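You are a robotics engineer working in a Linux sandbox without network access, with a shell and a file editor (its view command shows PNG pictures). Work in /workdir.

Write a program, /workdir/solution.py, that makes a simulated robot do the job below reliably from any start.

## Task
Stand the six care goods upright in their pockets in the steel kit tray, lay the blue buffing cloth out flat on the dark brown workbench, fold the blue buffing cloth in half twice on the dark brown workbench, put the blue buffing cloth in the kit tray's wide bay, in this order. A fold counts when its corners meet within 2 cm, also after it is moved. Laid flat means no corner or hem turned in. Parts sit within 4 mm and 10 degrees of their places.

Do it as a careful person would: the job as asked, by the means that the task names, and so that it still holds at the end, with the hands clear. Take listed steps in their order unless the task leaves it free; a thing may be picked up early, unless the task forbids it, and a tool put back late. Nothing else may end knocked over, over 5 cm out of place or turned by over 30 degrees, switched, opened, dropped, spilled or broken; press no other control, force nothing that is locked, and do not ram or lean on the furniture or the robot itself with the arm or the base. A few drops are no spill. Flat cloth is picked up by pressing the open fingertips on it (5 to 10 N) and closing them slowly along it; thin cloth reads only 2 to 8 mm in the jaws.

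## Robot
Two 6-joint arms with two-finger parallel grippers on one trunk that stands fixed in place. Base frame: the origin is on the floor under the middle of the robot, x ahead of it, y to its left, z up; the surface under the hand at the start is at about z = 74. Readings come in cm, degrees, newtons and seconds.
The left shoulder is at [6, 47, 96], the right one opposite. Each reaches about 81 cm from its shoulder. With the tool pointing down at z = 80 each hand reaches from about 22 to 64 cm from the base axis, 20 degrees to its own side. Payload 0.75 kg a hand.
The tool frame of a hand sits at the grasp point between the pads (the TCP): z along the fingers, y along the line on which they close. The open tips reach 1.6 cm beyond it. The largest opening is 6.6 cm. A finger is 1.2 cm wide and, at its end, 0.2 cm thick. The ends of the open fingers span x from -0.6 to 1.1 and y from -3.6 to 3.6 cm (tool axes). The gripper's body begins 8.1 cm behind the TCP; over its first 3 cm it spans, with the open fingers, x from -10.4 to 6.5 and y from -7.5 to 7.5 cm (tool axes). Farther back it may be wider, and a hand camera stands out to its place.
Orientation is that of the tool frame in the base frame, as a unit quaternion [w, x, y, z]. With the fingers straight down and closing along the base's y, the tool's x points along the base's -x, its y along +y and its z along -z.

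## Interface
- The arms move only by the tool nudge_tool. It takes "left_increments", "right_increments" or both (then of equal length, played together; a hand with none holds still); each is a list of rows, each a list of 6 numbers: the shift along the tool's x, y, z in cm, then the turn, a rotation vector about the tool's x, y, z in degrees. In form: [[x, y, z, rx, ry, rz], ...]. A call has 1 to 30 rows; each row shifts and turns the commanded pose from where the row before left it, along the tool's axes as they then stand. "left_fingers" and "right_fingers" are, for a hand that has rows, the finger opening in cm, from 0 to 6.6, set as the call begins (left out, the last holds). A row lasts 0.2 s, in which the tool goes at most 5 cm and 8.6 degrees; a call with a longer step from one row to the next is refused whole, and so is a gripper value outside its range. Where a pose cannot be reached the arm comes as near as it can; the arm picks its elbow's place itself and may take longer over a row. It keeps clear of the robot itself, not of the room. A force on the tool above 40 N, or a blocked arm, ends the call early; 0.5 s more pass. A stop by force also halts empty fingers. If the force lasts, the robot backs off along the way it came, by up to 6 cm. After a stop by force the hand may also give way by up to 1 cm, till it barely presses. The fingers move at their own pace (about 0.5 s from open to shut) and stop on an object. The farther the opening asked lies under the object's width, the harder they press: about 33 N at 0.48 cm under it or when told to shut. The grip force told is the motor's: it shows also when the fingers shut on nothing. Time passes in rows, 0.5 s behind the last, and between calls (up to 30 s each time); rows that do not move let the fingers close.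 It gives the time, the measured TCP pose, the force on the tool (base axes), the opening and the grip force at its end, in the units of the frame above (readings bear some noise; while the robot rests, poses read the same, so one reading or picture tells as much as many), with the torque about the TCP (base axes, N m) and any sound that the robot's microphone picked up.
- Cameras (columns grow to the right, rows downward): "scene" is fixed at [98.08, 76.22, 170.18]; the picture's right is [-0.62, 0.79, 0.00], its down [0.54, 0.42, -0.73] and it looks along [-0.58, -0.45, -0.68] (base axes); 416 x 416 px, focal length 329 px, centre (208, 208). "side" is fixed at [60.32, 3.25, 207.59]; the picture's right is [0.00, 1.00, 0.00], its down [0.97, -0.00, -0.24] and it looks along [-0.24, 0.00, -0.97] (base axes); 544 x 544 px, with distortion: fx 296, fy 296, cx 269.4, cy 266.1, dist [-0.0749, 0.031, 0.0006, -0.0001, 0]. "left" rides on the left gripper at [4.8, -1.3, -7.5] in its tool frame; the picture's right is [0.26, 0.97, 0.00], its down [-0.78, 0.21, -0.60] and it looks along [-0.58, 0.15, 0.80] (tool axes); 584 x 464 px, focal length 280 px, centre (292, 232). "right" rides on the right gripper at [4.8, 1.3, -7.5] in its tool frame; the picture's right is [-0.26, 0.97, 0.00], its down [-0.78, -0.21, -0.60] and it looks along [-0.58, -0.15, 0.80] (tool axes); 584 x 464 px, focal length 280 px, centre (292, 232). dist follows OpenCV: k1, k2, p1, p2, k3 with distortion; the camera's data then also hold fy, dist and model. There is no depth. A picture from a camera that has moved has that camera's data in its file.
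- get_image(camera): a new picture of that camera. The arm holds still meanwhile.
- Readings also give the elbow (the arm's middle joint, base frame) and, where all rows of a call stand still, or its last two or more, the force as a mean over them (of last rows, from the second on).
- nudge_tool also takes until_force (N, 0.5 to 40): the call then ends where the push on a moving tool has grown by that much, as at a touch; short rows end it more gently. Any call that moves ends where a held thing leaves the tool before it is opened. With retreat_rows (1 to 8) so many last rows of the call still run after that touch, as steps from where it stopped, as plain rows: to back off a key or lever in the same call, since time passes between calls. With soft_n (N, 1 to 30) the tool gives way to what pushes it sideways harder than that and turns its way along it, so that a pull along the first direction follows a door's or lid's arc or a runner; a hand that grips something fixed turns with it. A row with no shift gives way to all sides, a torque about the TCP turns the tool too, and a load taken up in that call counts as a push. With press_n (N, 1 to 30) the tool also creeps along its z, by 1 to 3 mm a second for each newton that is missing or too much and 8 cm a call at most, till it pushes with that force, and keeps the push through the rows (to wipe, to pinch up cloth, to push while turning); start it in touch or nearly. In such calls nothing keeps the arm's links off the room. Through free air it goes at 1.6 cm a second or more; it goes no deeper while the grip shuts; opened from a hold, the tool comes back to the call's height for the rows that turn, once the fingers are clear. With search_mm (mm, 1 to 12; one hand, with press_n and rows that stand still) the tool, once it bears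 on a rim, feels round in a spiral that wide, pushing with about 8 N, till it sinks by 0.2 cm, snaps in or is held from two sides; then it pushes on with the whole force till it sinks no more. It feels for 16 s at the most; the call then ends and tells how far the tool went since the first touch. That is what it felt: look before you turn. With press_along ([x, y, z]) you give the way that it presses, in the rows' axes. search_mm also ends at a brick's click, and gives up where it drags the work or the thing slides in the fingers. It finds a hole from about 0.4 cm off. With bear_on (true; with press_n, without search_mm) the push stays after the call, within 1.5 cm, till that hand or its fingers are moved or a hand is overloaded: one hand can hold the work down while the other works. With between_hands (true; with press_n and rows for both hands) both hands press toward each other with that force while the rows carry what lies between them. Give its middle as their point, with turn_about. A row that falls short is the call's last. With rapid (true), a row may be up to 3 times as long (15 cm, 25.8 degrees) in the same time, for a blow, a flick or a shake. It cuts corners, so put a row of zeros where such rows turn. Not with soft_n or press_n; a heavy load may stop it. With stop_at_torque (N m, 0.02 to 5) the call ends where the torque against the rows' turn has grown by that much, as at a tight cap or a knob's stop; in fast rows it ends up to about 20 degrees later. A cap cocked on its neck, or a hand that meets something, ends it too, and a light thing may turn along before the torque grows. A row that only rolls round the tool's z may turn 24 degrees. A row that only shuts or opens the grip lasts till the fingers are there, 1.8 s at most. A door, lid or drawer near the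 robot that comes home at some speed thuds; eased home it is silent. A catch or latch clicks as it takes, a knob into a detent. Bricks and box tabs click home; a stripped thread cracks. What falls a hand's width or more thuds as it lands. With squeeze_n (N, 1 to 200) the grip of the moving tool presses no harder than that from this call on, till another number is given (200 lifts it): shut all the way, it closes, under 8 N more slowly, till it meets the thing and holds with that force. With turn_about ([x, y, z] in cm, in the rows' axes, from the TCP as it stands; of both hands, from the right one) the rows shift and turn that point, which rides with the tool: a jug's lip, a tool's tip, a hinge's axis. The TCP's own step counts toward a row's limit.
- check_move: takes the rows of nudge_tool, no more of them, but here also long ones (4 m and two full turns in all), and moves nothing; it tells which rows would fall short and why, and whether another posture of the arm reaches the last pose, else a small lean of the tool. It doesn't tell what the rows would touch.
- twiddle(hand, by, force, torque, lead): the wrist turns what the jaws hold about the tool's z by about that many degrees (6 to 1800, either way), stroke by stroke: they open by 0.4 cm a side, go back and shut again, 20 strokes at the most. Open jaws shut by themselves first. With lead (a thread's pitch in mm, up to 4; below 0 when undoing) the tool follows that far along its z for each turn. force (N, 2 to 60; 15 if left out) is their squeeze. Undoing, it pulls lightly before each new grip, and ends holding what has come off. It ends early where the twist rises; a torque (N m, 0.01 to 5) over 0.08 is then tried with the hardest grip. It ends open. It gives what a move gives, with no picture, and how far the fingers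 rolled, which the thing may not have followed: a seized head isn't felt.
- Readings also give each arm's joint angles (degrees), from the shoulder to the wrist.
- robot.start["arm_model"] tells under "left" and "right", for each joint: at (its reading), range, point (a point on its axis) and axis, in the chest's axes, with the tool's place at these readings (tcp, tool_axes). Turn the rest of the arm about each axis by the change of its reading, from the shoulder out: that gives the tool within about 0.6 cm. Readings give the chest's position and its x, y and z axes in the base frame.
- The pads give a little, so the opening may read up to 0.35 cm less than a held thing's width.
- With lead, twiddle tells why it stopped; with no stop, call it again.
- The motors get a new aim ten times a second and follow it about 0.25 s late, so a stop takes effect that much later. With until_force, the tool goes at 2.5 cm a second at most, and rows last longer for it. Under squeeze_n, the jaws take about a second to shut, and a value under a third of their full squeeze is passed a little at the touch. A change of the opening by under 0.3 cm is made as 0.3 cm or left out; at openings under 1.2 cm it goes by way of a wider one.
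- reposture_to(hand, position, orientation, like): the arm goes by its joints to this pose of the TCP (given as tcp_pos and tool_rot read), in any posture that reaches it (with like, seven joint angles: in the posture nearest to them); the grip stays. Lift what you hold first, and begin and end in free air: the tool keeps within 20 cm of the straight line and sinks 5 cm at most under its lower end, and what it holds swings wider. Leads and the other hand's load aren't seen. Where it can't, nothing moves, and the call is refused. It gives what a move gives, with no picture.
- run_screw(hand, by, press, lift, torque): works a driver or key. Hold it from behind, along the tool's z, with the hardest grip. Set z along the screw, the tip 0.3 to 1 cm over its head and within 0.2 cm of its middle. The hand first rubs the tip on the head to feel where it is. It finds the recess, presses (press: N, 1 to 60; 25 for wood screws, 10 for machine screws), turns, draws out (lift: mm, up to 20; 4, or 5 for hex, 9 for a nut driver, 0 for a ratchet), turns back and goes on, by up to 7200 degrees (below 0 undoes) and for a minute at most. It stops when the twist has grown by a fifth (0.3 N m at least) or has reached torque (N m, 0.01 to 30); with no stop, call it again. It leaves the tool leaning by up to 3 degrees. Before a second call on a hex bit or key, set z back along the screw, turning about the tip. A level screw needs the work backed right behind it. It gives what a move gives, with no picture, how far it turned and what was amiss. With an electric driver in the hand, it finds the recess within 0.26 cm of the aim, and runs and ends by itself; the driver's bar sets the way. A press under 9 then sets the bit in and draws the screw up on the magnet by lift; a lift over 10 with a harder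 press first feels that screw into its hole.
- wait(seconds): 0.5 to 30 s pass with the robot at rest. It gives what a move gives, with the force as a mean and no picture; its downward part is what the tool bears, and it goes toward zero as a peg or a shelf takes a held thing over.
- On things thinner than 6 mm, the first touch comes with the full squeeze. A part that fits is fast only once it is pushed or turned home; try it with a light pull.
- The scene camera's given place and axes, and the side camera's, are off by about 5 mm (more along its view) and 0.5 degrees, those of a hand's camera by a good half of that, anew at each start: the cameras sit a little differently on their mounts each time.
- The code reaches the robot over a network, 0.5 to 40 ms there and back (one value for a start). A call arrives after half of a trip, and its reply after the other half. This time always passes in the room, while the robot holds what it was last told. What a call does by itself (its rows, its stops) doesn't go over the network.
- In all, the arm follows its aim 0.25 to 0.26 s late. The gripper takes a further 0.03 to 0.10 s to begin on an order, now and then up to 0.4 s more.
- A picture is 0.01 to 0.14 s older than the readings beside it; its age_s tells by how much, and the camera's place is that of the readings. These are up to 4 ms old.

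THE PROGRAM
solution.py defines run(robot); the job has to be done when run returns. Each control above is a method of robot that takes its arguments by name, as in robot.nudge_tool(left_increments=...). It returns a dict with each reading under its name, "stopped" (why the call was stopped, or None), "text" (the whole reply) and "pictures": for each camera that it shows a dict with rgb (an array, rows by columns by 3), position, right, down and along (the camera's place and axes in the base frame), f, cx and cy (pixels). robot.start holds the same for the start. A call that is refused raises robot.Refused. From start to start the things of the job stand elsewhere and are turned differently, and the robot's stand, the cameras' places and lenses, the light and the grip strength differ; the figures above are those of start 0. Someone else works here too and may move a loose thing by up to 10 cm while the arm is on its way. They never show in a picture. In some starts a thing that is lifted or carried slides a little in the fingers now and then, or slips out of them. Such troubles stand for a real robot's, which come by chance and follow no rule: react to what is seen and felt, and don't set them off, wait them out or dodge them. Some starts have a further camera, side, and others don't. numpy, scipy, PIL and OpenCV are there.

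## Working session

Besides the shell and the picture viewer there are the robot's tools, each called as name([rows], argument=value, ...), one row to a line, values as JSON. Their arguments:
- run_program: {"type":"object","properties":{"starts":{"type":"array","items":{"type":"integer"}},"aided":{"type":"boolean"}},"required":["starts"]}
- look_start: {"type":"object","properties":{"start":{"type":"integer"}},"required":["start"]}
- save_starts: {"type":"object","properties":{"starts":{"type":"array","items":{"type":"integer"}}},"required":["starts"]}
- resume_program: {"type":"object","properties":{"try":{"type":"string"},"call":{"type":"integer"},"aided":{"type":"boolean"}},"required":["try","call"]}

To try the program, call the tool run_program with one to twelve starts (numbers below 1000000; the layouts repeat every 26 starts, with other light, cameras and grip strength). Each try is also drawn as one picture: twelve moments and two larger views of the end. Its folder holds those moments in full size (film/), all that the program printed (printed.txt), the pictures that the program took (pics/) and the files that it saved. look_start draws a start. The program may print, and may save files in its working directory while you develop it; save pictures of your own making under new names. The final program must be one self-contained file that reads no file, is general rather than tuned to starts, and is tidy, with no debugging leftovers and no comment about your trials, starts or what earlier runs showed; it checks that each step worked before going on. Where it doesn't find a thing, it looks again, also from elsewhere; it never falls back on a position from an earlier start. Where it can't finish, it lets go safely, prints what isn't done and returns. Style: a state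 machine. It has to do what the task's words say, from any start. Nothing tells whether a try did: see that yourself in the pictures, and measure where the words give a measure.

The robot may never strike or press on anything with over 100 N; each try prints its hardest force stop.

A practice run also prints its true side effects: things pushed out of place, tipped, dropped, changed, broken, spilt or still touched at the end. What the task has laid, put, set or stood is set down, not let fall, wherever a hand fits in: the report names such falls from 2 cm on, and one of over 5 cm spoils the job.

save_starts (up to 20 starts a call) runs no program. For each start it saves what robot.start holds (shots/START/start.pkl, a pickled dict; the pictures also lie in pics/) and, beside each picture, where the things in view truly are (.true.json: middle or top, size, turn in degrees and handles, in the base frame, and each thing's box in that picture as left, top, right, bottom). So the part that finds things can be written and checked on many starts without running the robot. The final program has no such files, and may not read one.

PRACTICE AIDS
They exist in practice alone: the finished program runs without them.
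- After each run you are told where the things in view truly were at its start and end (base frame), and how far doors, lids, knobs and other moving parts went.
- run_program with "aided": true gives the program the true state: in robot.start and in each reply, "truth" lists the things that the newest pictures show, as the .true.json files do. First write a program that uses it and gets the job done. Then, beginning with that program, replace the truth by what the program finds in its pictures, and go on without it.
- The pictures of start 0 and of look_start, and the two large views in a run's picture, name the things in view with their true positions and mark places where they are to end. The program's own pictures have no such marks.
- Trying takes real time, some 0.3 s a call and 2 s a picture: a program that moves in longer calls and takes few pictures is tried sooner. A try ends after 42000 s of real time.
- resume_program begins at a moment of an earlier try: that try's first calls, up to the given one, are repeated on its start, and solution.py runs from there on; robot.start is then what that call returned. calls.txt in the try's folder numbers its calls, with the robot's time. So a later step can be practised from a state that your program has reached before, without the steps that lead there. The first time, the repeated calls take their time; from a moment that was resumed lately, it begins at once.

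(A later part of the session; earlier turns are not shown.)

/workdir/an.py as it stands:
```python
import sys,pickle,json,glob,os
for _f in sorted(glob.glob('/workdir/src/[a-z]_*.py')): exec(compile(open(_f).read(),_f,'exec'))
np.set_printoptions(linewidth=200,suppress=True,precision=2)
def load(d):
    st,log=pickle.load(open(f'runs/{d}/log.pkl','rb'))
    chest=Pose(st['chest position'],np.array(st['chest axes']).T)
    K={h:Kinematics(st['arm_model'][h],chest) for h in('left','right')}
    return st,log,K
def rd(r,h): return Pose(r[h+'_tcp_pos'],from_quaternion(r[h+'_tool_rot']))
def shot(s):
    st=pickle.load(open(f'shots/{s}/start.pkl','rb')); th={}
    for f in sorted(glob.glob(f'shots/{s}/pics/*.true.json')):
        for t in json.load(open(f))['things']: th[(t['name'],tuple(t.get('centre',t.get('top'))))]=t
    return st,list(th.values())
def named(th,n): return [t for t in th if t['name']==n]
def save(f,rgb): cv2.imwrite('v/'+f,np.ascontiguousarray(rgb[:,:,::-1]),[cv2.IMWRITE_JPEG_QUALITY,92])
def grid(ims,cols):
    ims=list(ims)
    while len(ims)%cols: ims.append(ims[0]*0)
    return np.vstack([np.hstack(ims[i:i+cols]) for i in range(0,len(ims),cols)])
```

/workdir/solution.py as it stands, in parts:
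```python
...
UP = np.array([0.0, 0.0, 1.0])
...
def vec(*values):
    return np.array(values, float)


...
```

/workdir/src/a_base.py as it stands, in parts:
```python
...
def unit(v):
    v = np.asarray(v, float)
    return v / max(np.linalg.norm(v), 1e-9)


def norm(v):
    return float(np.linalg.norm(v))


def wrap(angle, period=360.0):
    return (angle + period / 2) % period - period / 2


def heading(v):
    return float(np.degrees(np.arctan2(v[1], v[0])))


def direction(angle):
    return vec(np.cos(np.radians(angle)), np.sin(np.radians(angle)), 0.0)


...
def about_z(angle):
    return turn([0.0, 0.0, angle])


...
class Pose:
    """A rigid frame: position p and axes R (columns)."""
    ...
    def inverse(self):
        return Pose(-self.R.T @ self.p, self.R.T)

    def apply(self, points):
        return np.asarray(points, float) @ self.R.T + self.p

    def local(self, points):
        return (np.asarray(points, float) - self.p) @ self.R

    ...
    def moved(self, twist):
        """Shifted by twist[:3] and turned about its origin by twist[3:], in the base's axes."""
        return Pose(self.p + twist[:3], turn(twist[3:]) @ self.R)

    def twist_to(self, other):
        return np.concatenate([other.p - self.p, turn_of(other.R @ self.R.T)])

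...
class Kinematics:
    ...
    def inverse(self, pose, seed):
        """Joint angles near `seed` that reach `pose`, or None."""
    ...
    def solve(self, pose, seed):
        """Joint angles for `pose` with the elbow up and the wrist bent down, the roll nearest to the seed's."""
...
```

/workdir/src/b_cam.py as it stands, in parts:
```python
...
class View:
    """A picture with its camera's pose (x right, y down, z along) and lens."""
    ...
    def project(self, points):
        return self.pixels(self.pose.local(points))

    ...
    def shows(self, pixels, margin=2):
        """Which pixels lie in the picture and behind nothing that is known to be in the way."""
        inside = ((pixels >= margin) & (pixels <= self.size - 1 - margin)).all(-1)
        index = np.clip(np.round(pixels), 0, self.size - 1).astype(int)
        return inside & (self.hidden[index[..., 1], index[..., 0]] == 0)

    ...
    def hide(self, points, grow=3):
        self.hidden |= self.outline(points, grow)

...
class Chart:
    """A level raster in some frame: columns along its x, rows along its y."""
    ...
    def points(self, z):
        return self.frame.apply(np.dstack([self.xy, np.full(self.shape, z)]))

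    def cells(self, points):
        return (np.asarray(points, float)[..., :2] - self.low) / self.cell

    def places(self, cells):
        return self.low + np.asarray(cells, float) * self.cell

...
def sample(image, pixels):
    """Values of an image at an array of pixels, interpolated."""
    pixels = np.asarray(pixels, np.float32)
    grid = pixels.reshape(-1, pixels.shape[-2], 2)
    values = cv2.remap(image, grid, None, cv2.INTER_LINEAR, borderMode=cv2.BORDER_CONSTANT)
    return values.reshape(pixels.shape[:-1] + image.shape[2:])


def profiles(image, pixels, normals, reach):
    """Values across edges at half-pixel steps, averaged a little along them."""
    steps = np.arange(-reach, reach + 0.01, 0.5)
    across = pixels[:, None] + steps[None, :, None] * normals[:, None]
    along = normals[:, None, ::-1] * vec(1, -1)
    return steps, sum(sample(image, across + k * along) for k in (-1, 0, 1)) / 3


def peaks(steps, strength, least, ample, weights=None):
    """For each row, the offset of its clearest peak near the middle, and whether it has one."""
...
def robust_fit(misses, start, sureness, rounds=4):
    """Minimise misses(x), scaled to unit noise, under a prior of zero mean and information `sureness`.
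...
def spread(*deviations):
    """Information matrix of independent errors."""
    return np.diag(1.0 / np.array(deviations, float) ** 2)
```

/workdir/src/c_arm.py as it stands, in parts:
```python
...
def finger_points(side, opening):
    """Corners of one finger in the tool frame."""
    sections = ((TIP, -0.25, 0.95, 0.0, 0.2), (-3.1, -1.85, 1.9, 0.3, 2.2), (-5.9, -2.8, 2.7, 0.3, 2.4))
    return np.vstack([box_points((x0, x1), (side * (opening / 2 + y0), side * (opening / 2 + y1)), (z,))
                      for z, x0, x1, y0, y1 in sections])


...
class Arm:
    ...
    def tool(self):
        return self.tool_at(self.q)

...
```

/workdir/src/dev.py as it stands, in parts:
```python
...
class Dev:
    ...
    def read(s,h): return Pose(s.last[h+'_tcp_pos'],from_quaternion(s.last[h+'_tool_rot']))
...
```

View /workdir/start0/pics/000_side.png

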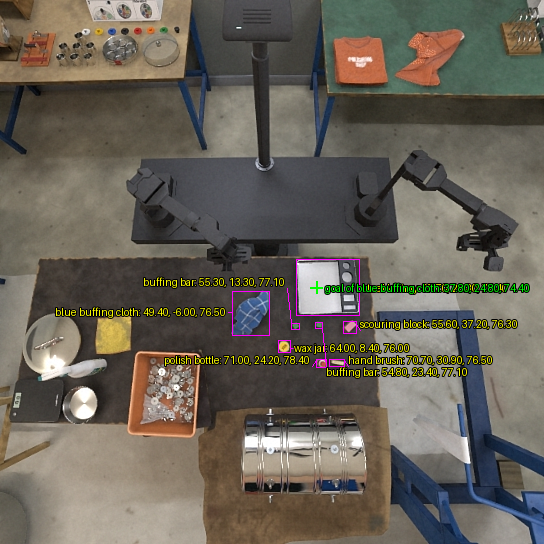

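View /workdir/v/m_scene.jpg

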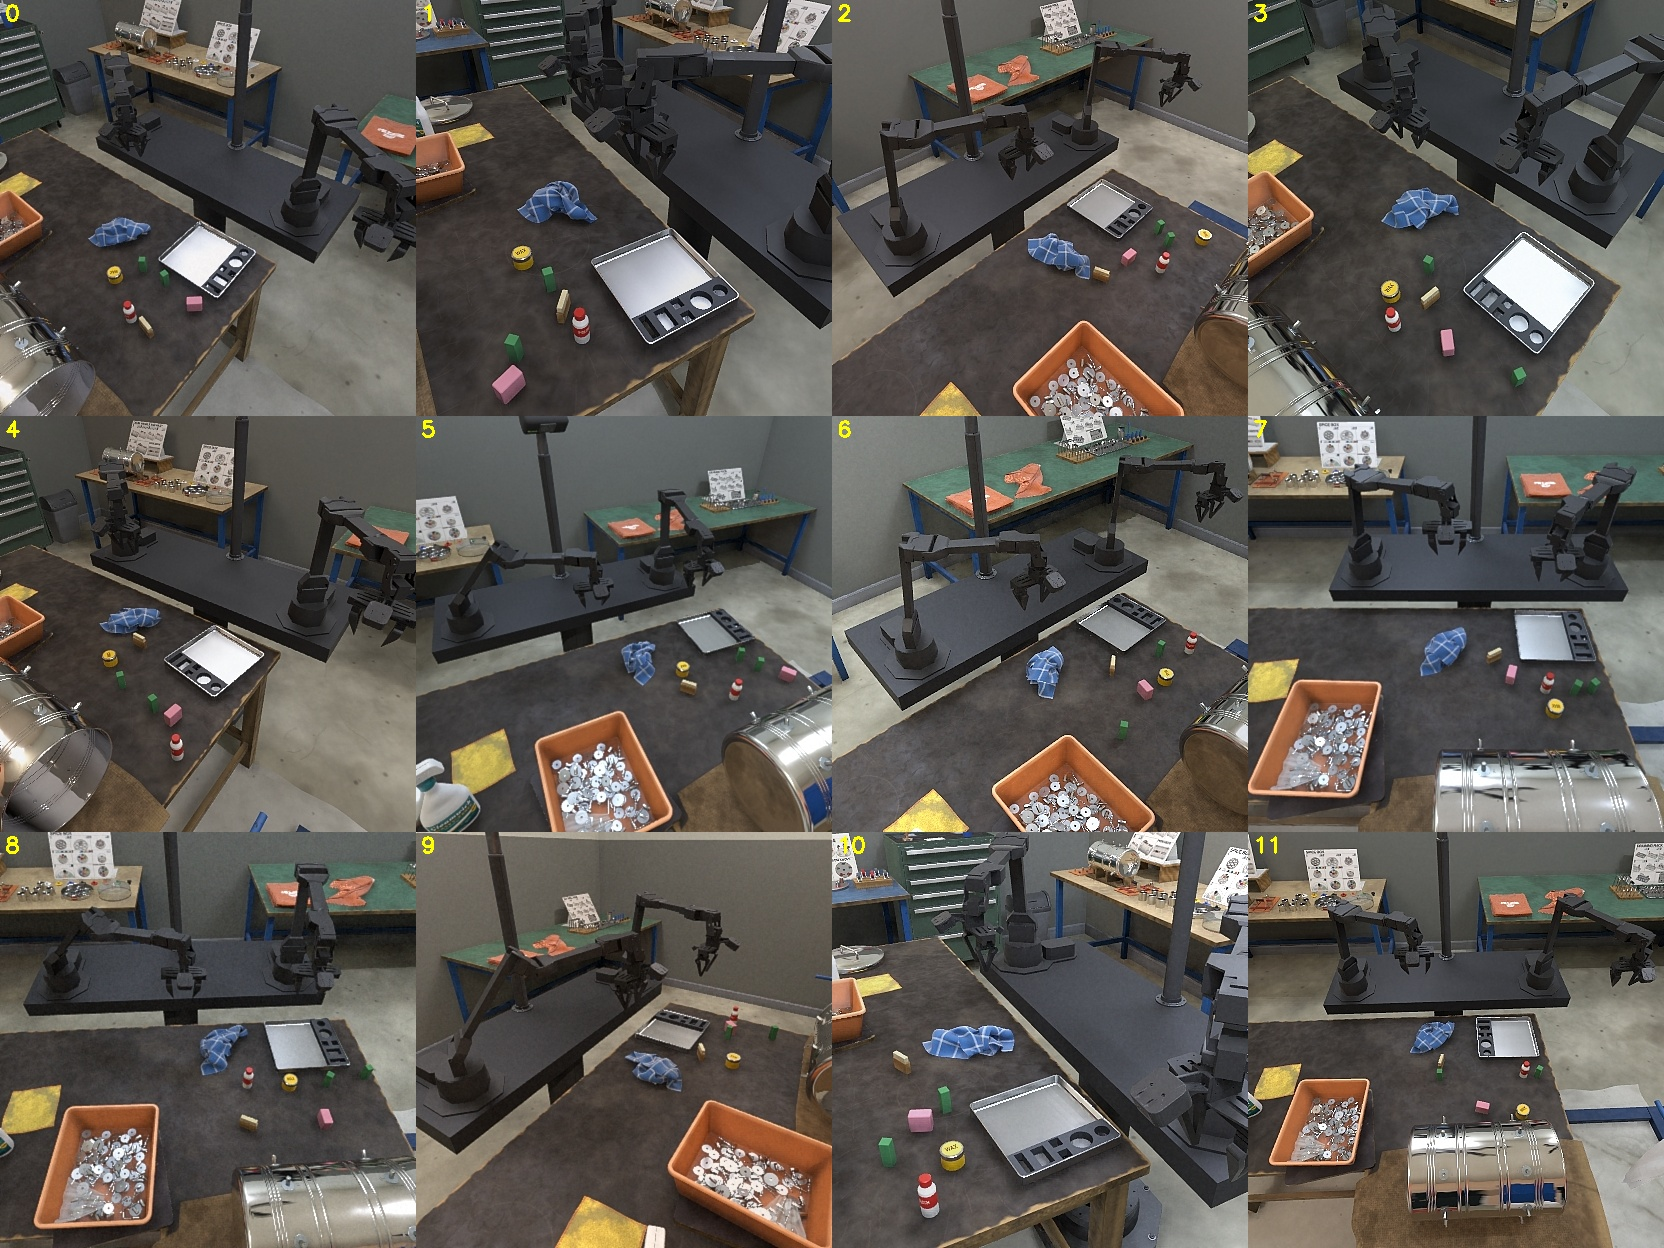

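```bash
cd /workdir && cat shots/0/pics/*side*.true.json | head -c 5000; echo; cat exp/e2.py exp/e3.py; ls runs/006_start1 runs/006_start1/*|head -60
```

```text
{"time_s": 0.0, "things": [{"name": "steel kit tray", "centre": [37.7, 28.3, 75.4], "size": [26.8, 24.6, 2.8], "yaw": -89.0, "tilt": 0, "foot_top_z": [74.0, 76.8], "box": [296, 259, 359, 315]}, {"name": "polish bottle", "centre": [71.0, 24.2, 78.4], "size": [3.2, 3.2, 8.8], "yaw": 74.0, "tilt": 0, "foot_top_z": [74.0, 82.8], "box": [316, 359, 326, 367]}, {"name": "wax jar", "centre": [64.0, 8.4, 76.0], "size": [4.9, 4.9, 4.0], "yaw": -42.0, "tilt": 0, "foot_top_z": [74.0, 78.0], "box": [278, 340, 290, 352]}, {"name": "buffing bar", "centre": [55.3, 13.3, 77.1], "size": [2.2, 2.2, 6.2], "yaw": 36.0, "tilt": 0, "foot_top_z": [74.0, 80.2], "box": [291, 323, 299, 329]}, {"name": "buffing bar", "centre": [54.8, 23.4, 77.1], "size": [2.2, 2.2, 6.2], "yaw": -102.0, "tilt": 0, "foot_top_z": [74.0, 80.2], "box": [315, 322, 322, 328]}, {"name": "scouring block", "centre": [55.6, 37.2, 76.3], "size": [5.0, 2.8, 4.6], "yaw": 131.0, "tilt": 0, "foot_top_z": [74.0, 78.6], "box": [343, 321, 356, 333]}, {"name": "hand brush", "centre": [70.7, 30.9, 76.5], "size": [5.6, 1.6, 5.0], "yaw": 80.0, "tilt": 0, "foot_top_z": [74.0, 79.0], "box": [329, 359, 344, 366]}, {"name": "blue buffing cloth", "centre": [49.4, -6.0, 76.5], "corners": [[58.8, -6.7, 75.4], [40.5, 1.9, 75.6], [39.3, -1.3, 74.1], [58.5, -14.7, 74.1]], "top_z": 80.3, "own_corners": [[50.0, -12.0, 74.1], [58.5, -14.7, 74.1], [51.9, -13.3, 77.6], [42.6, 1.6, 74.1]], "lies_open": 0.17, "box": [232, 291, 269, 335]}, {"name": "dark brown workbench", "top": [60.0, -30.5, 74.0], "size": [158.0, 72.0], "yaw": -90.0}, {"name": "kit tray's wide bay", "top": [37.8, 24.8, 74.4],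 "size": [19.0, 23.8], "yaw": -89.0}]}
def run(robot):
    d=Dev(robot); rng=np.random.default_rng(1)
    st=robot.start
    chest=Pose(st['chest position'],np.array(st['chest axes']).T)
    K={h:Kinematics(st['arm_model'][h],chest) for h in('left','right')}
    T=d.thing('steel kit tray'); c=np.array(T['centre']); TR=about_z(T['yaw'])
    strip=c+TR@vec(-9.5,0,1)
    h='left'
    d.repo(h,Pose([c[0],c[1]+8,100],pointing_down(0))); print(d.err(h))
    # hysteresis
    P0=d.cmd[h]
    for ax in range(3):
        for k in [1,2,3,4,5,6,5,4,3,2,1,0,-1,-2,-3,-4,-5,-6,-5,-4,-3,-2,-1,0]:
            d.go(h,P0.shifted(np.eye(3)[ax]*k*0.3),tag=f'hy{ax}')
    q=K[h].at.copy(); q=np.array(d.last[h+'_joint angles'])[K[h].used]
    n=0
    while n<45:
        yaw=rng.uniform(-140,120); lean=rng.uniform(0,35)*(rng.random()<0.7); lt=rng.uniform(-180,180)
        R=pointing_down(yaw,lean,lt); dist=rng.uniform(16,36)
        look=R@unit([-0.3,0.15,0.9])
        aim=strip+np.append(rng.uniform(-3,3,2),0)
        p=aim-look*dist-R@vec(4.8,-1.3,-7.5)
        if p[2]<86: continue
        P=Pose(p,R); qq=q; ok=True
        for s_ in np.linspace(0.1,1,10):
            Pi=d.cmd[h].toward(P,s_); qq=K[h].inverse(Pi,qq)
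            if qq is None or (qq<K[h].limits[:,0]+8).any() or (qq>K[h].limits[:,1]-8).any() or qq[4]<15 or Pi.p[0]<22: ok=False;break
        if not ok: continue
        q=qq; d.go(h,P,tag='view'); d.pic(h); n+=1
        print(n,d.err(h),d.last['stopped'])
    d.save()
def run(robot):
    d=Dev(robot); f=open('out.txt','w')
    def P(*a): print(*a,file=f,flush=True)
    def cl():
        d.pic('side'); t=[t for t in d.log[-1]['truth'] if 'cloth' in t['name']][0]; P('  cloth',d.last['clock'],t['own_corners'],t['lies_open'],t['top_z']); return np.array(t['own_corners'])
    def rep(h,tag): P(tag,d.read(h).p,d.err(h),d.last[h+'_wrist_force'],d.last[h+'_opening'],d.last[h+'_gripper_force'],d.last['stopped'],round(time.time()-t0))
    t0=time.time()
    c=cl(); cen=np.array(d.thing('blue buffing cloth')['centre'])
    h='right'
    d.repo('left',Pose([30,50,105],pointing_down(0)))
    i=int(np.argmin(c[:,1])) 
    i=1
    u=unit((cen-c[i])*vec(1,1,0)); g=c[i]+u*2
    yaw=wrap(heading(u)+90-30,180)+30
    d.repo(h,leaned(h,[g[0],g[1],90],yaw)); d.pic(h)
    d.go(h,leaned(h,[g[0],g[1],78],yaw),right_fingers=5);rep(h,'above');d.pic(h)
    for z in (76.5,75.5,74.5,73.5):
        d.go(h,leaned(h,[g[0],g[1],z],yaw));rep(h,'down')
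    d.pic(h)
    for o in (4,3,2,0):
        d.go(h,d.cmd[h],right_fingers=o);rep(h,'close');d.pic(h)
    d.go(h,leaned(h,[g[0],g[1],85],yaw),step=2);rep(h,'lift');d.pic(h);cl();d.pic('scene')
    d.go(h,leaned(h,[42,-10,100],yaw),step=2);rep(h,'lift');d.pic(h);cl();d.pic('scene')
    d.go(h,Pose([42,-10,120],pointing_down(yaw,20,45)),step=2);rep(h,'lift');d.pic(h);cl();d.pic('scene')
    robot.wait(seconds=2);cl()
    d.repo('left',Pose([35,25,100],pointing_down(-70,50)));d.pic('left')
    d.go(h,Pose([42,-10,112],pointing_down(yaw,20,45)),step=2);cl();d.pic('left')
    d.go(h,leaned(h,[42,-45,80],yaw),step=2);rep(h,'lay');cl();d.pic('scene');d.pic(h)
    d.save()
runs/006_start1/calls.txt
runs/006_start1/film.png
runs/006_start1/log.pkl
runs/006_start1/out.txt
runs/006_start1/printed.txt
runs/006_start1/solution.py

runs/006_start1:
calls.txt
film
film.png
log.pkl
out.txt
pics
printed.txt
solution.py

runs/006_start1/film:
00_0s.png
01_5s.png
02_11s.png
03_17s.png
04_18s.png
05_21s.png
06_21s.png
07_24s.png
08_29s.png
09_35s.png
10_35s.png
11_35s.png

runs/006_start1/pics:
000_left.json
000_left.png
000_right.json
000_right.png
000_scene.json
000_scene.png
000_side.json
000_side.png
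001_side.json
001_side.png
004_right.json
004_right.png
006_right.json
006_right.png
012_right.json
012_right.png
014_right.json
014_right.png
016_right.json
016_right.png
019_right.json
019_right.png
022_right.json
022_right.png
024_right.json
024_right.png
025_side.json
025_side.png
```

```bash
cd /workdir && cat > t.py <<'E'
from an import *
out=pickle.load(open('fit1.pkl','rb'))
ims=[]
for k in (3,20,50,70,100,120):
    o=out[k]; v=View(o['pic']); v.pose=Pose(*o['pose']); T=Pose(*o['T'])
    ch=Chart((-18,-17),(18,17),0.07,T)
    im=sample(v.rgb,v.project(ch.points(76.8)))
    im=(255*(im/255.)**0.6).astype(np.uint8)
    for x,y in [(13.4,12.3),(-13.4,12.3),(13.4,-12.3),(-13.4,-12.3),(0,12.3),(0,-12.3),(13.4,0),(-13.4,0)]:
        cv2.circle(im,tuple(np.round(ch.cells([x,y])).astype(int)),2,(255,0,0),-1)
    ims.append(im)
save('a.jpg',grid(ims,3))
for s in range(0,40,1):
    st,th=shot(s); print(s,np.array(st['pictures']['scene']['position']).round(0),round(st['pictures']['scene']['f']),np.array(st['pictures']['side']['position']).round(0),end=' | ' if s%2==0 else '\n')
E
python3 t.py
```

```text
0 [ 98.  76. 170.] 329 [ 60.   3. 208.] | 1 [ 76.  79. 145.] 384 [ 77. -22. 191.]
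2 [ 90. -66. 170.] 323 [ 84.  10. 201.] | 3 [ 91.  66. 168.] 378 [ 44.  18. 197.]
4 [108.  74. 160.] 338 [ 68. -10. 205.] | 5 [123. -29. 162.] 298 [ 67. -28. 191.]
6 [114. -85. 186.] 441 [ 55.  -7. 206.] | 7 [113.  -7. 166.] 311 [  8. -24. 191.]
8 [119.   5. 168.] 328 [ 59.   6. 197.] | 9 [ 80. -84. 143.] 315 [ 51.   8. 197.]
10 [ 71. 101. 149.] 492 [ 57.  16. 206.] | 11 [124.   0. 179.] 293 [ 65.  31. 205.]
12 [ 44. -76. 155.] 474 [ 80.  23. 194.] | 13 [113. -43. 166.] 304 [ 65. -16. 202.]
14 [113.  38. 174.] 284 [ 87.  22. 234.] | 15 [121.  46. 156.] 370 [ 36.   9. 198.]
16 [ 88.  61. 155.] 431 [ 45.  23. 191.] | 17 [110. -54. 168.] 313 [ 58.  34. 206.]
18 [ 99. -47. 169.] 310 [ 92.  11. 196.] | 19 [ 99. -35. 174.] 314 [ 82.   3. 230.]
20 [ 65.  71. 162.] 345 [ 55. -33. 194.] | 21 [ 82. -43. 179.] 336 [ 75.  20. 201.]
22 [117.  -0. 159.] 341 [ 34.  -1. 195.] | 23 [ 75. -69. 155.] 343 [ 52. -23. 226.]
24 [105.  66. 163.] 346 [ 37.  34. 205.] | 25 [115.  10. 182.] 282 [ 24.   6. 208.]
26 [ 74.  69. 152.] 381 [ 76.  -9. 189.] | 27 [ 87. -54. 176.] 303 [ 35.  -3. 196.]
28 [ 43. -86. 161.] 457 [ 65. -26. 201.] | 29 [ 90. -62. 156.] 336 [ 40.  19. 196.]
30 [ 63.  72. 186.] 397 [ 54.   2. 208.] | 31 [ 95. -69. 153.] 326 [ 67.  44. 202.]
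32 [ 93. -53. 167.] 322 [ 52.  11. 191.] | 33 [-21.  46. 186.] 281 [ 77.  10. 204.]
34 [123. -31. 150.] 321 [ 54.  -1. 197.] | 35 [-19.  50. 180.] 317 [ 55.   2. 207.]
36 [114. -54. 145.] 310 [ 84. -12. 221.] | 37 [100.  61. 185.] 463 [ 68. -23. 206.]
38 [ 92.  84. 206.] 480 [102.  22. 223.] | 39 [126. -56. 198.] 404 [ 32.  21. 206.]
```

View /workdir/v/a.jpg

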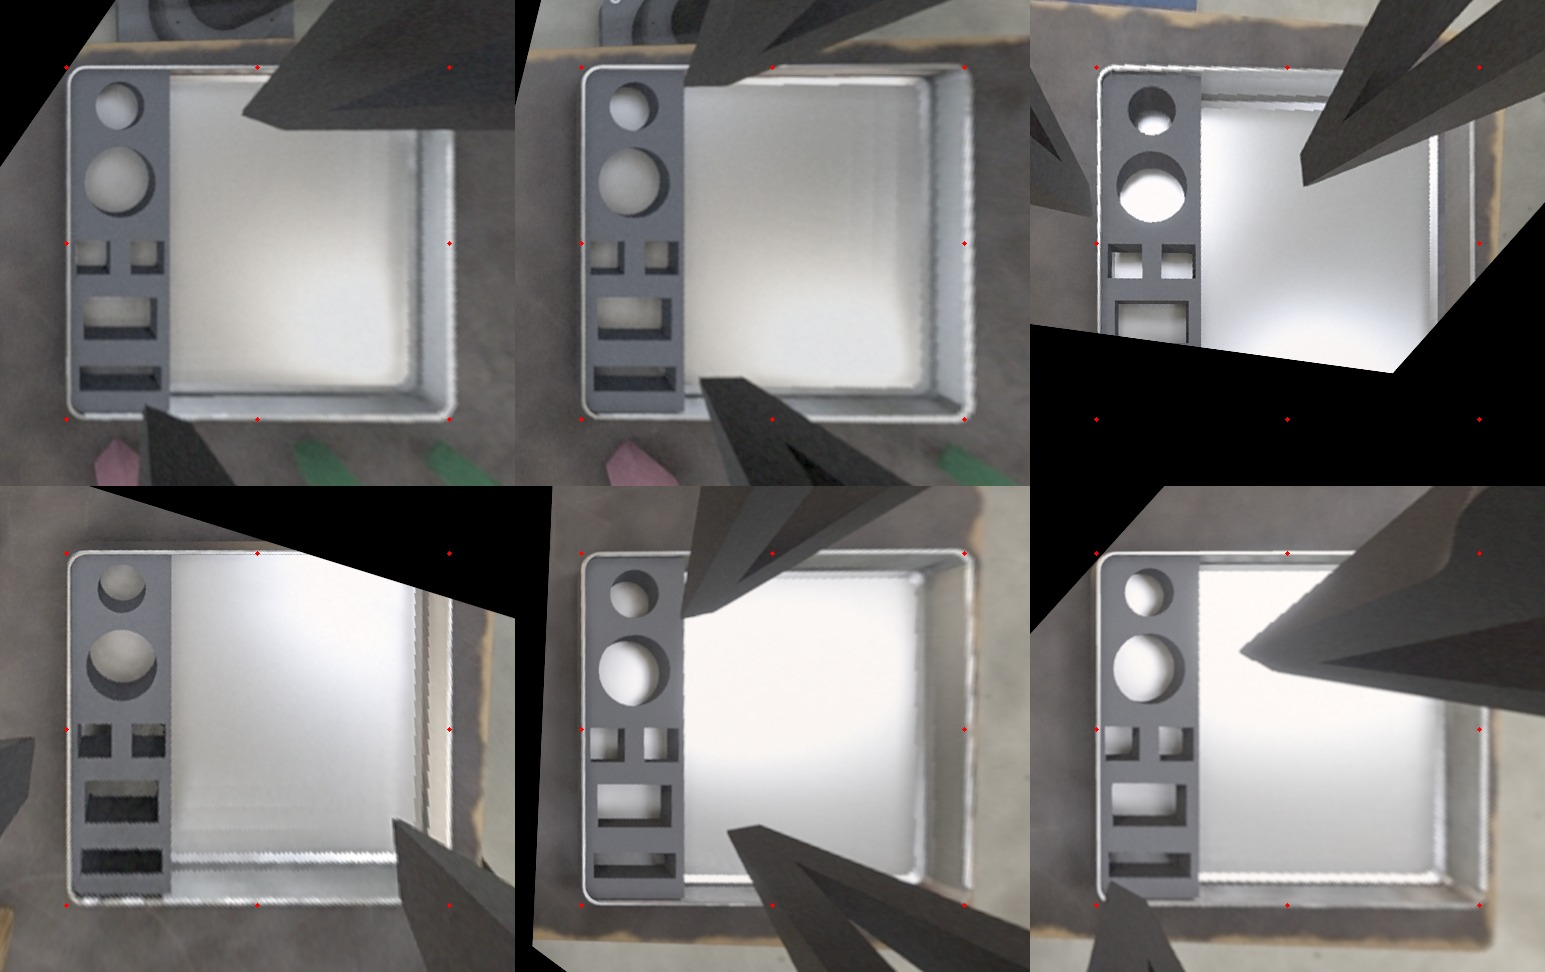

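```bash
cd /workdir && cat > src/d_tray.py <<'E'


# ---------------------------------------------------------------- the tray

FLOOR, FOAM, RIM = 74.4, 76.4, 76.8
TRAY_HALF = vec(13.4, 12.3)
STRIP, STRIP_EDGE = -9.5, -5.985
BEAD = dict(x0=-13.2, x1=13.2, y=12.1, z=76.6, r=0.2)
# kind of thing, middle in the tray's frame, half sizes (one for a round pocket)
POCKETS = (("brush", vec(STRIP, 9.7), (2.92, 0.92)), ("block", vec(STRIP, 5.474), (2.62, 1.52)),
           ("jar", vec(STRIP, -4.172), (2.52,)), ("bar", vec(STRIP - 1.91, 1.155), (1.22, 1.22)),
           ("bar", vec(STRIP + 1.91, 1.155), (1.22, 1.22)), ("bottle", vec(STRIP, -9.6), (1.72,)))


def level_frame(x, y, yaw):
    return Pose([x, y, 0.0], about_z(yaw))


def tray_edges():
    """Edge points in the tray's frame, the directions in which each drops off, and which belong to the rim."""
    rows = []

    def straight(middle, drop, half, z, step, rim=False):
        rows.extend((np.append(middle + t * drop[::-1], z), np.append(drop, 0), rim)
                    for t in np.linspace(-half, half, int(2 * half / step) + 1))

    for _, middle, half in POCKETS:
        if len(half) == 1:
            for angle in np.linspace(0, 360, int(18 * half[0]), endpoint=False):
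                rows.append((np.append(middle, FOAM) + half[0] * direction(angle), -direction(angle), False))
        else:
            for out in (vec(1, 0), vec(-1, 0), vec(0, 1), vec(0, -1)):
                straight(middle + out * half, -out, 0.8 * np.abs(out[::-1]) @ half, FOAM, 0.3)
    straight(vec(STRIP_EDGE, 0), vec(1, 0), 11.0, FOAM, 0.4)
    straight(vec(BEAD["x0"], 0), vec(-1, 0), 11.0, BEAD["z"], 0.7, True)
    straight(vec(BEAD["x1"], 0), vec(1, 0), 11.0, BEAD["z"], 0.7, True)
    straight(vec(0, BEAD["y"]), vec(0, 1), 12.0, BEAD["z"], 0.7, True)
    straight(vec(0, -BEAD["y"]), vec(0, -1), 12.0, BEAD["z"], 0.7, True)
    return [np.array(column) for column in zip(*rows)]


EDGE_POINTS, EDGE_DROPS, EDGE_IS_RIM = tray_edges()


def edge_field(view, points):
    """Edge directions (cosine and sine of the doubled angle) of the picture resampled at a raster of points."""
    pixels = view.project(points)
    shown = cv2.erode(view.shows(pixels).astype(np.uint8), np.ones((5, 5), np.uint8))
    shade = sample(view.shade, pixels)
    gx, gy = cv2.Sobel(shade, -1, 1, 0) / 8, cv2.Sobel(shade, -1, 0, 1) / 8
    size = np.hypot(gx, gy) + 1e-6
    weight = np.minimum(size / 0.07, 1) * shown / size ** 2
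    return [cv2.GaussianBlur(weight * part, (0, 0), 1.3) for part in (gx * gx - gy * gy, 2 * gx * gy)]


def match_edges(field, cells, normals):
    """Best score and shift (in cells) of an outline over an edge field."""
    low = np.floor(cells.min(0))
    index = np.round(cells - low).astype(int)
    score = 0
    for plane, values in zip(field, (normals[:, 0] ** 2 - normals[:, 1] ** 2, 2 * normals[:, 0] * normals[:, 1])):
        pattern = np.zeros(index.max(0)[::-1] + 1, np.float32)
        np.add.at(pattern, (index[:, 1], index[:, 0]), values)
        score = score + cv2.matchTemplate(plane, pattern, cv2.TM_CCORR)
    _, best, _, place = cv2.minMaxLoc(score)
    return best / len(cells), place - low


def search_tray(view, low=(8, -45), high=(85, 90), cell=0.3):
    """The tray's likeliest frame within a region, and its score."""
    chart = Chart(low, high, cell)
    field = edge_field(view, chart.points(FOAM + 0.2))
    best = (0.0, None)
    for yaw in np.arange(0, 360, 3):
        spin = about_z(yaw)[:2, :2]
        score, shift = match_edges(field, EDGE_POINTS[:, :2] @ spin.T / cell, EDGE_DROPS[:, :2] @ spin.T)
        if score > best[0]:
            best = (score, level_frame(*chart.places(shift), yaw))
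    return best


def align_view(view, tray):
    """Turn and shift a roughly known camera so that the tray's edges fall near their image."""
    middle = tray.apply([STRIP / 2, 0, FOAM])
    distance = norm(middle - view.pose.p)
    along = (middle - view.pose.p) / distance
    right = unit(np.cross(view.pose.R[:, 1], along))
    facing = Pose(view.pose.p, np.column_stack([right, np.cross(along, right), along]))
    flatten = lambda points: facing.local(points)[:, :2] / facing.local(points)[:, 2:] * distance
    points = tray.apply(EDGE_POINTS)
    flat = flatten(points)
    tangents = flatten(points + 0.05 * np.cross(EDGE_DROPS, UP) @ tray.R.T) - flat
    normals = tangents[:, ::-1] * vec(1, -1) / np.linalg.norm(tangents, axis=1)[:, None]
    margin = 4 + 0.2 * distance
    chart = Chart(flat.min(0) - margin, flat.max(0) + margin, distance / 200, facing)
    field = edge_field(view, chart.points(distance))
    best = (-1.0,)
    for roll in np.arange(-9, 9.1, 1.5):
        for scale in (0.92, 0.96, 1.0, 1.04, 1.08):
            spin = about_z(roll)[:2, :2]
            cells = chart.cells(scale * flat @ spin.T)
            score, shift = match_edges(field, cells, normals @ spin.T)
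            if score > best[0]:
                best = (score, chart.places(cells + shift))
    seen = view.project(facing.apply(np.column_stack([best[1], np.full(len(flat), distance)])))
    shown, start = view.shows(seen), view.pose
    misses = lambda x: (view.pixels(start.moved(x).local(points)) - seen)[shown].ravel() / 20
    view.pose = start.moved(robust_fit(misses, np.zeros(6), spread(2, 2, 2, 5, 5, 5), 6)[0])


def visible_edges(view, tray):
    """The tray's edge points that make clean edges in a view: points, pixels, normals, and where the far side is darker."""
    points, drops = tray.apply(EDGE_POINTS), EDGE_DROPS @ tray.R.T
    tangents = np.cross(drops, UP)
    contour = np.cross(tangents, points - view.pose.p)
    contour *= (np.sign((contour * drops).sum(1)) / np.linalg.norm(contour, axis=1))[:, None]
    points = points + BEAD["r"] * contour * EDGE_IS_RIM[:, None]
    pixels, normals = view.normals(points, tangents, drops)
    wall = ((view.project(points - 2 * UP) - pixels) * normals).sum(1)
    clean = np.where(EDGE_IS_RIM, wall < -2, (wall < 0.5) | (wall > 4)) & view.shows(pixels, 8)
    return points[clean], pixels[clean], normals[clean], (EDGE_IS_RIM | (wall > 0.5))[clean]


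def fit_view(view, tray, reaches=(8, 6, 4, 3, 3)):
    """Move the view's camera until the tray's edges fit. Returns the share that fits and the pose's information."""
    start, fault = view.pose, np.zeros(6)
    for reach in reaches:
        points, pixels, normals, darker = visible_edges(view, tray)
        if len(points) < 60:
            return 0.0, None
        steps, values = profiles(view.shade, pixels, normals, reach + 1)
        rise = values[:, 2:] - values[:, :-2]
        light = np.exp(values)
        offsets, found = peaks(steps[1:-1], np.where(darker[:, None], -rise, np.abs(rise)), 0.045, 0.12,
                               np.abs(light[:, 2:] - light[:, :-2]))
        edges = pixels + offsets[:, None] * normals

        def misses(x):
            return ((view.pixels(start.moved(x).local(points)) - edges) * normals).sum(1)[found] / (reach / 5)

        fault, miss, information = robust_fit(misses, fault, spread(3, 3, 3, 8, 8, 8))
        view.pose = start.moved(fault)
    return float((np.abs(miss) < 1.3).sum() / len(points)), information
E
cat > t.py <<'E'
from an import *
import time
for s in range(0,40,1):
    st,th=shot(s); t=named(th,'steel kit tray')[0]
    for c in('scene','side'):
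        v=View(st['pictures'][c]); t0=time.time(); sc,T=search_tray(v); 
        print(s,c,round(sc,2),(T.p[:2]-t['centre'][:2]).round(1),round(wrap(heading(T.R[:,0])-t['yaw'])),end=' | ' if c=='scene' else '\n')
print(time.time()-t0)
E
python3 t.py
```

```text
0 scene 0.65 [1.2 1.4] -1 | 0 side 0.68 [0.  0.8] -1
1 scene 0.64 [1.8 0.4] 1 | 1 side 0.57 [ 0.9 -0.8] 1
2 scene 0.68 [ 1.9 -1.3] 0 | 2 side 0.73 [0.7 0.2] 0
3 scene 0.66 [ 0.6 -0.2] 0 | 3 side 0.68 [-0.6 -1.1] 0
4 scene 0.68 [-0.3 -0.2] 0 | 4 side 0.69 [ 0.  -0.2] 0
5 scene 0.68 [ 1.7 -1.4] 0 | 5 side 0.67 [0.5 0.1] 0
6 scene 0.6 [-0.2  0.7] 1 | 6 side 0.68 [ 0.7 -0.2] 1
7 scene 0.64 [0.6 1.2] -1 | 7 side 0.62 [-0.6 -0.6] 2
8 scene 0.65 [ 0.4 -1. ] -1 | 8 side 0.44 [0.7 0.2] -1
9 scene 0.67 [ 0.9 -2.1] -3 | 9 side 0.58 [ 0.3 -0.3] 0
10 scene 0.61 [-0.8  0.3] -1 | 10 side 0.68 [ 0.4 -0.6] -1
11 scene 0.65 [-0.8  0.4] 1 | 11 side 0.68 [0.4 0.7] 1
12 scene 0.68 [0.1 1.4] -1 | 12 side 0.66 [0.7 0.5] -1
13 scene 0.66 [2. 0.] -1 | 13 side 0.64 [0.2 0.6] -1
14 scene 0.64 [0.5 1.6] 1 | 14 side 0.71 [ 0.5 -0.2] 1
15 scene 0.63 [ 1.1 -0.1] 1 | 15 side 0.54 [-0.4  0.2] 1
16 scene 0.65 [0.5 1.1] -2 | 16 side 0.71 [ 0.2 -1. ] -2
17 scene 0.62 [-1.6  1.1] -1 | 17 side 0.71 [0.8 0.8] -1
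18 scene 0.61 [0.1 1.2] -1 | 18 side 0.61 [0.1 0.9] -1
19 scene 0.61 [-0.4  0.1] 0 | 19 side 0.64 [ 0.2 -1.4] 0
20 scene 0.7 [0.  0.5] 0 | 20 side 0.58 [ 0.  -0.1] 0
21 scene 0.62 [-0.4  0.3] -1 | 21 side 0.68 [-0.1 -0.6] -1
22 scene 0.64 [-1.4 -0.2] 1 | 22 side 0.64 [-0.5 -1.4] 1
23 scene 0.6 [ 1.8 -0.8] -1 | 23 side 0.6 [0.3 0.4] -1
24 scene 0.67 [-0.7 -0.2] 2 | 24 side 0.67 [-1.  1.] -1
25 scene 0.6 [0.3 0.1] -1 | 25 side 0.72 [ 0.6 -0.2] -1
26 scene 0.63 [0.3 0.8] -1 | 26 side 0.54 [0.9 0.8] -1
27 scene 0.62 [-0.9 -0.5] 1 | 27 side 0.42 [ 0.9 -0.5] 1
28 scene 0.72 [0.4 1.1] 0 | 28 side 0.66 [-0.2 -1.3] 0
29 scene 0.67 [ 0.6 -2.9] 0 | 29 side 0.55 [-0.6 -0.5] 0
30 scene 0.64 [ 0.3 -0.8] 0 | 30 side 0.69 [ 1.2 -0.8] 0
31 scene 0.63 [ 0.2 -0.8] 0 | 31 side 0.71 [ 0.5 -0.2] 0
32 scene 0.63 [ 0.7 -0.8] 1 | 32 side 0.6 [0.4 0.1] 1
33 scene 0.63 [-2.4 -0. ] -1 | 33 side 0.66 [ 0.6 -0. ] 2
34 scene 0.66 [ 1.6 -0.1] -1 | 34 side 0.37 [ 0.1 -1. ] -1
35 scene 0.58 [-1.2 -0. ] 0 | 35 side 0.71 [-0.3  0.3] 0
36 scene 0.68 [ 0.1 -0.3] -1 | 36 side 0.63 [-0.2  0.3] -1
37 scene 0.64 [-0.2  0.7] -2 | 37 side 0.65 [ 0.4 -0.8] 1
38 scene 0.67 [0.1 0.8] 2 | 38 side 0.63 [ 0.7 -1. ] -1
39 scene 0.65 [ 0.8 -1.2] -1 | 39 side 0.71 [-0.1 -0.9] -1
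0.4125685691833496
```

```bash
cd /workdir && cat > t.py <<'E'
from an import *
import time
out=pickle.load(open('fit1.pkl','rb'))
data=[]
t0=time.time()
for o in out:
    v=View(o['pic']); T=Pose(*o['T']); tool=rd(o['r'],'left')
    for side in(-1,1): v.hide(tool.apply(finger_points(side,6.6)),14)
    align_view(v,T); sh,info=fit_view(v,T)
    d=v.pose.twist_to(Pose(*o['pose']))
    if sh<0.6 or norm(d[:3])>0.8: print(o['d'],round(sh,2),d)
    # collect edges with wide reach
    points,pixels,normals,darker=visible_edges(v,T)
    steps,values=profiles(v.shade,pixels,normals,7); rise=values[:,2:]-values[:,:-2]; light=np.exp(values)
    off,found=peaks(steps[1:-1],np.where(darker[:,None],-rise,np.abs(rise)),0.045,0.3,np.abs(light[:,2:]-light[:,:-2]))
    loc=T.local(points); idx=np.array([np.argmin(np.linalg.norm(EDGE_POINTS-p,axis=1)) for p in loc])
    v.pose=T.inverse()@v.pose; v.rgb=v.shade=v.hidden=None
    data.append((v,idx[found],(pixels+off[:,None]*normals)[found],normals[found],sh))
print((time.time()-t0)/135,np.percentile([d[4] for d in data],[0,10,50,90]))
def geo(g,v,idx):
    P=EDGE_POINTS[idx].copy();D=EDGE_DROPS[idx];rim=EDGE_IS_RIM[idx]
    P[rim,2]+=g[4]
    for k,d in enumerate([(-1,0),(1,0),(0,-1),(0,1)]):
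        m=rim&(D[:,0]==d[0])&(D[:,1]==d[1]);P[m]+=D[m]*g[k]
    c=np.cross(np.cross(D,UP),P-v.pose.p);c*=(np.sign((c*D).sum(1))/np.linalg.norm(c,axis=1))[:,None]
    return P+(BEAD['r']+g[5])*c*rim[:,None]
g=np.zeros(6)
for it in range(6):
    H=np.eye(6)*1e-3;b=np.zeros(6);allm=[]
    for v,idx,e,n,sh in data:
        def f(x): return ((v.pixels(v.pose.moved(x[:6]).local(geo(g+x[6:],v,idx)))-e)*n).sum(1)/0.4
        m=f(np.zeros(12));J=np.column_stack([(f(s)-m)/0.01 for s in 0.01*np.eye(12)]);W=J.T/(1+m*m)
        A=W@J;r=W@m;Ai=np.linalg.inv(A[:6,:6])
        H+=A[6:,6:]-A[6:,:6]@Ai@A[:6,6:];b+=r[6:]-A[6:,:6]@Ai@r[:6]
        v.pose=v.pose.moved(-Ai@r[:6]);allm.append(np.c_[m*0.4,EDGE_IS_RIM[idx]])
    g-=np.linalg.solve(H,b);allm=np.vstack(allm);print(g.round(3).tolist(),np.median(abs(allm[allm[:,1]==1,0])),np.median(abs(allm[allm[:,1]==0,0])))
E
python3 t.py
```

```text
004_start0 0.87 [-0.    0.64 -0.5  -1.16 -0.   -0.15]
004_start0 0.94 [ 0.1  -0.98 -0.14  2.53  0.34 -0.01]
004_start0 0.93 [-0.2   0.72 -0.5  -1.47 -0.31  0.07]
004_start0 0.77 [-0.58 -0.28 -0.5  -0.14 -1.31  1.04]
004_start3 0.91 [-0.89 -0.05 -0.19  0.09 -1.68  0.1 ]
004_start3 0.91 [-1.15 -0.06 -0.28  0.12 -2.32 -0.02]
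004_start11 0.88 [-0.24  0.92 -0.16 -1.82 -0.49  0.15]
004_start11 0.96 [-0.49 -0.71 -0.04  1.11 -0.77 -0.43]
004_start11 0.87 [-0.43 -0.9  -0.37  2.48 -1.28 -0.17]
004_start11 0.94 [-0.36 -0.81  0.04  1.18 -0.59 -0.32]
004_start11 0.93 [-0.31 -0.85 -0.19  1.65 -0.67 -0.22]
004_start11 0.92 [-0.17 -0.84 -0.1   1.37 -0.31 -0.14]
0.5336798032124838 [0.77 0.87 0.94 0.97]
[0.138, 0.395, 0.304, 0.208, 0.201, -0.249] 0.2567626289426571 0.14270351067985948
[0.133, 0.434, 0.322, 0.219, 0.22, -0.263] 0.44005984007688137 0.1364952048692984
[0.126, 0.432, 0.322, 0.215, 0.223, -0.26] 0.17624055130507993 0.10709896424980919
[0.126, 0.434, 0.324, 0.216, 0.224, -0.261] 0.13455560714120451 0.10464617361027014
[0.127, 0.434, 0.326, 0.217, 0.226, -0.263] 0.12630476108061184 0.1034659820740081
[0.127, 0.434, 0.327, 0.217, 0.226, -0.263] 0.12403915287919931 0.10294917953525423
```

```bash
cd /workdir && python3 - <<'E'
import re
s=open('src/d_tray.py').read()
a=s.index('STRIP, STRIP_EDGE');b=s.index('def level_frame')
s=s[:a]+'''STRIP, STRIP_EDGE = -9.65, -6.135
# kind of thing, middle in the tray's frame, half sizes (one for a round pocket)
POCKETS = (("brush", vec(STRIP, 9.755), (2.92, 0.92)), ("block", vec(STRIP, 5.53), (2.62, 1.52)),
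           ("jar", vec(STRIP, -4.117), (2.52,)), ("bar", vec(STRIP - 1.91, 1.21), (1.22, 1.22)),
           ("bar", vec(STRIP + 1.91, 1.21), (1.22, 1.22)), ("bottle", vec(STRIP, -9.545), (1.72,)))


'''+s[b:]
a=s.index('    straight(vec(BEAD["x0"]');b=s.index('    return [np.array(column) for column in zip(*rows)]')
s=s[:a]+'''    for out in (vec(1, 0), vec(-1, 0), vec(0, 1), vec(0, -1)):
        straight(out * TRAY_HALF, out, np.abs(out[::-1]) @ TRAY_HALF - 1.4, RIM, 0.7, True)
'''+s[b:]
a=s.index('    tangents = np.cross(drops, UP)\n    contour');b=s.index('    wall = ((view')
s=s[:a]+'    pixels, normals = view.normals(points, np.cross(drops, UP), drops)\n'+s[b:]
open('src/d_tray.py','w').write(s)
E
cat > t.py <<'E'
from an import *
import time
out=pickle.load(open('fit1.pkl','rb'))
data=[]
grp=np.array([7 if r else (6 if abs(p[0]-STRIP_EDGE)<1e-6 else int(np.argmin([np.max(np.abs(p[:2]-m)/np.array(h)) for _,m,h in POCKETS]))) for p,r in zip(EDGE_POINTS,EDGE_IS_RIM)])
for o in out:
    v=View(o['pic']); T=Pose(*o['T']); tool=rd(o['r'],'left')
    for side in(-1,1): v.hide(tool.apply(finger_points(side,6.6)),14)
    v.pose=Pose(*o['pose']); sh,info=fit_view(v,T)
    points,pixels,normals,darker=visible_edges(v,T)
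    steps,values=profiles(v.shade,pixels,normals,4); rise=values[:,2:]-values[:,:-2]; light=np.exp(values)
    off,found=peaks(steps[1:-1],np.where(darker[:,None],-rise,np.abs(rise)),0.045,0.12,np.abs(light[:,2:]-light[:,:-2]))
    loc=T.local(points); idx=np.array([np.argmin(np.linalg.norm(EDGE_POINTS-p,axis=1)) for p in loc])
    v.pose=T.inverse()@v.pose; v.rgb=v.shade=v.hidden=None
    data.append((v,idx[found],(pixels+off[:,None]*normals)[found],normals[found],sh))
print(np.percentile([d[4] for d in data],[0,10,50,90]))
N=6*3+3
def geo(g,idx):
    P=EDGE_POINTS[idx].copy();D=EDGE_DROPS[idx];G=grp[idx]
    for k in range(6):
        m=G==k;P[m,:2]+=g[3*k:3*k+2];P[m]-=D[m]*g[3*k+2]
    P[G==6,0]+=g[18];P[G<7,2]+=g[19];P[G==7]+=D[G==7]*g[20]
    return P
g=np.zeros(N)
for it in range(4):
    H=np.eye(N)*1e-3;H[20,20]=1e9;b=np.zeros(N);allm=[]
    for v,idx,e,n,sh in data:
        def f(x): return ((v.pixels(v.pose.moved(x[:6]).local(geo(g+x[6:],idx)))-e)*n).sum(1)/0.3
        m=f(np.zeros(N+6));J=np.column_stack([(f(s)-m)/0.01 for s in 0.01*np.eye(N+6)]);W=J.T/(1+m*m)
        A=W@J;r=W@m;Ai=np.linalg.inv(A[:6,:6])
        H+=A[6:,6:]-A[6:,:6]@Ai@A[:6,6:];b+=r[6:]-A[6:,:6]@Ai@r[:6]
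        v.pose=v.pose.moved(-Ai@r[:6]);allm.append(np.c_[m*0.3,EDGE_IS_RIM[idx]])
    g-=np.linalg.solve(H,b);allm=np.vstack(allm)
print(g.round(3).tolist(),np.median(abs(allm[allm[:,1]==1,0])),np.median(abs(allm[allm[:,1]==0,0])))
E
python3 t.py
```

```text
[0.88 0.93 0.97 0.98]
[0.015, -0.015, -0.003, 0.014, -0.009, 0.002, 0.013, 0.005, -0.009, 0.016, -0.003, -0.002, 0.01, -0.002, -0.002, 0.013, 0.009, -0.008, 0.009, 0.005, -0.0] 0.12741682821886874 0.09483141946619295
```

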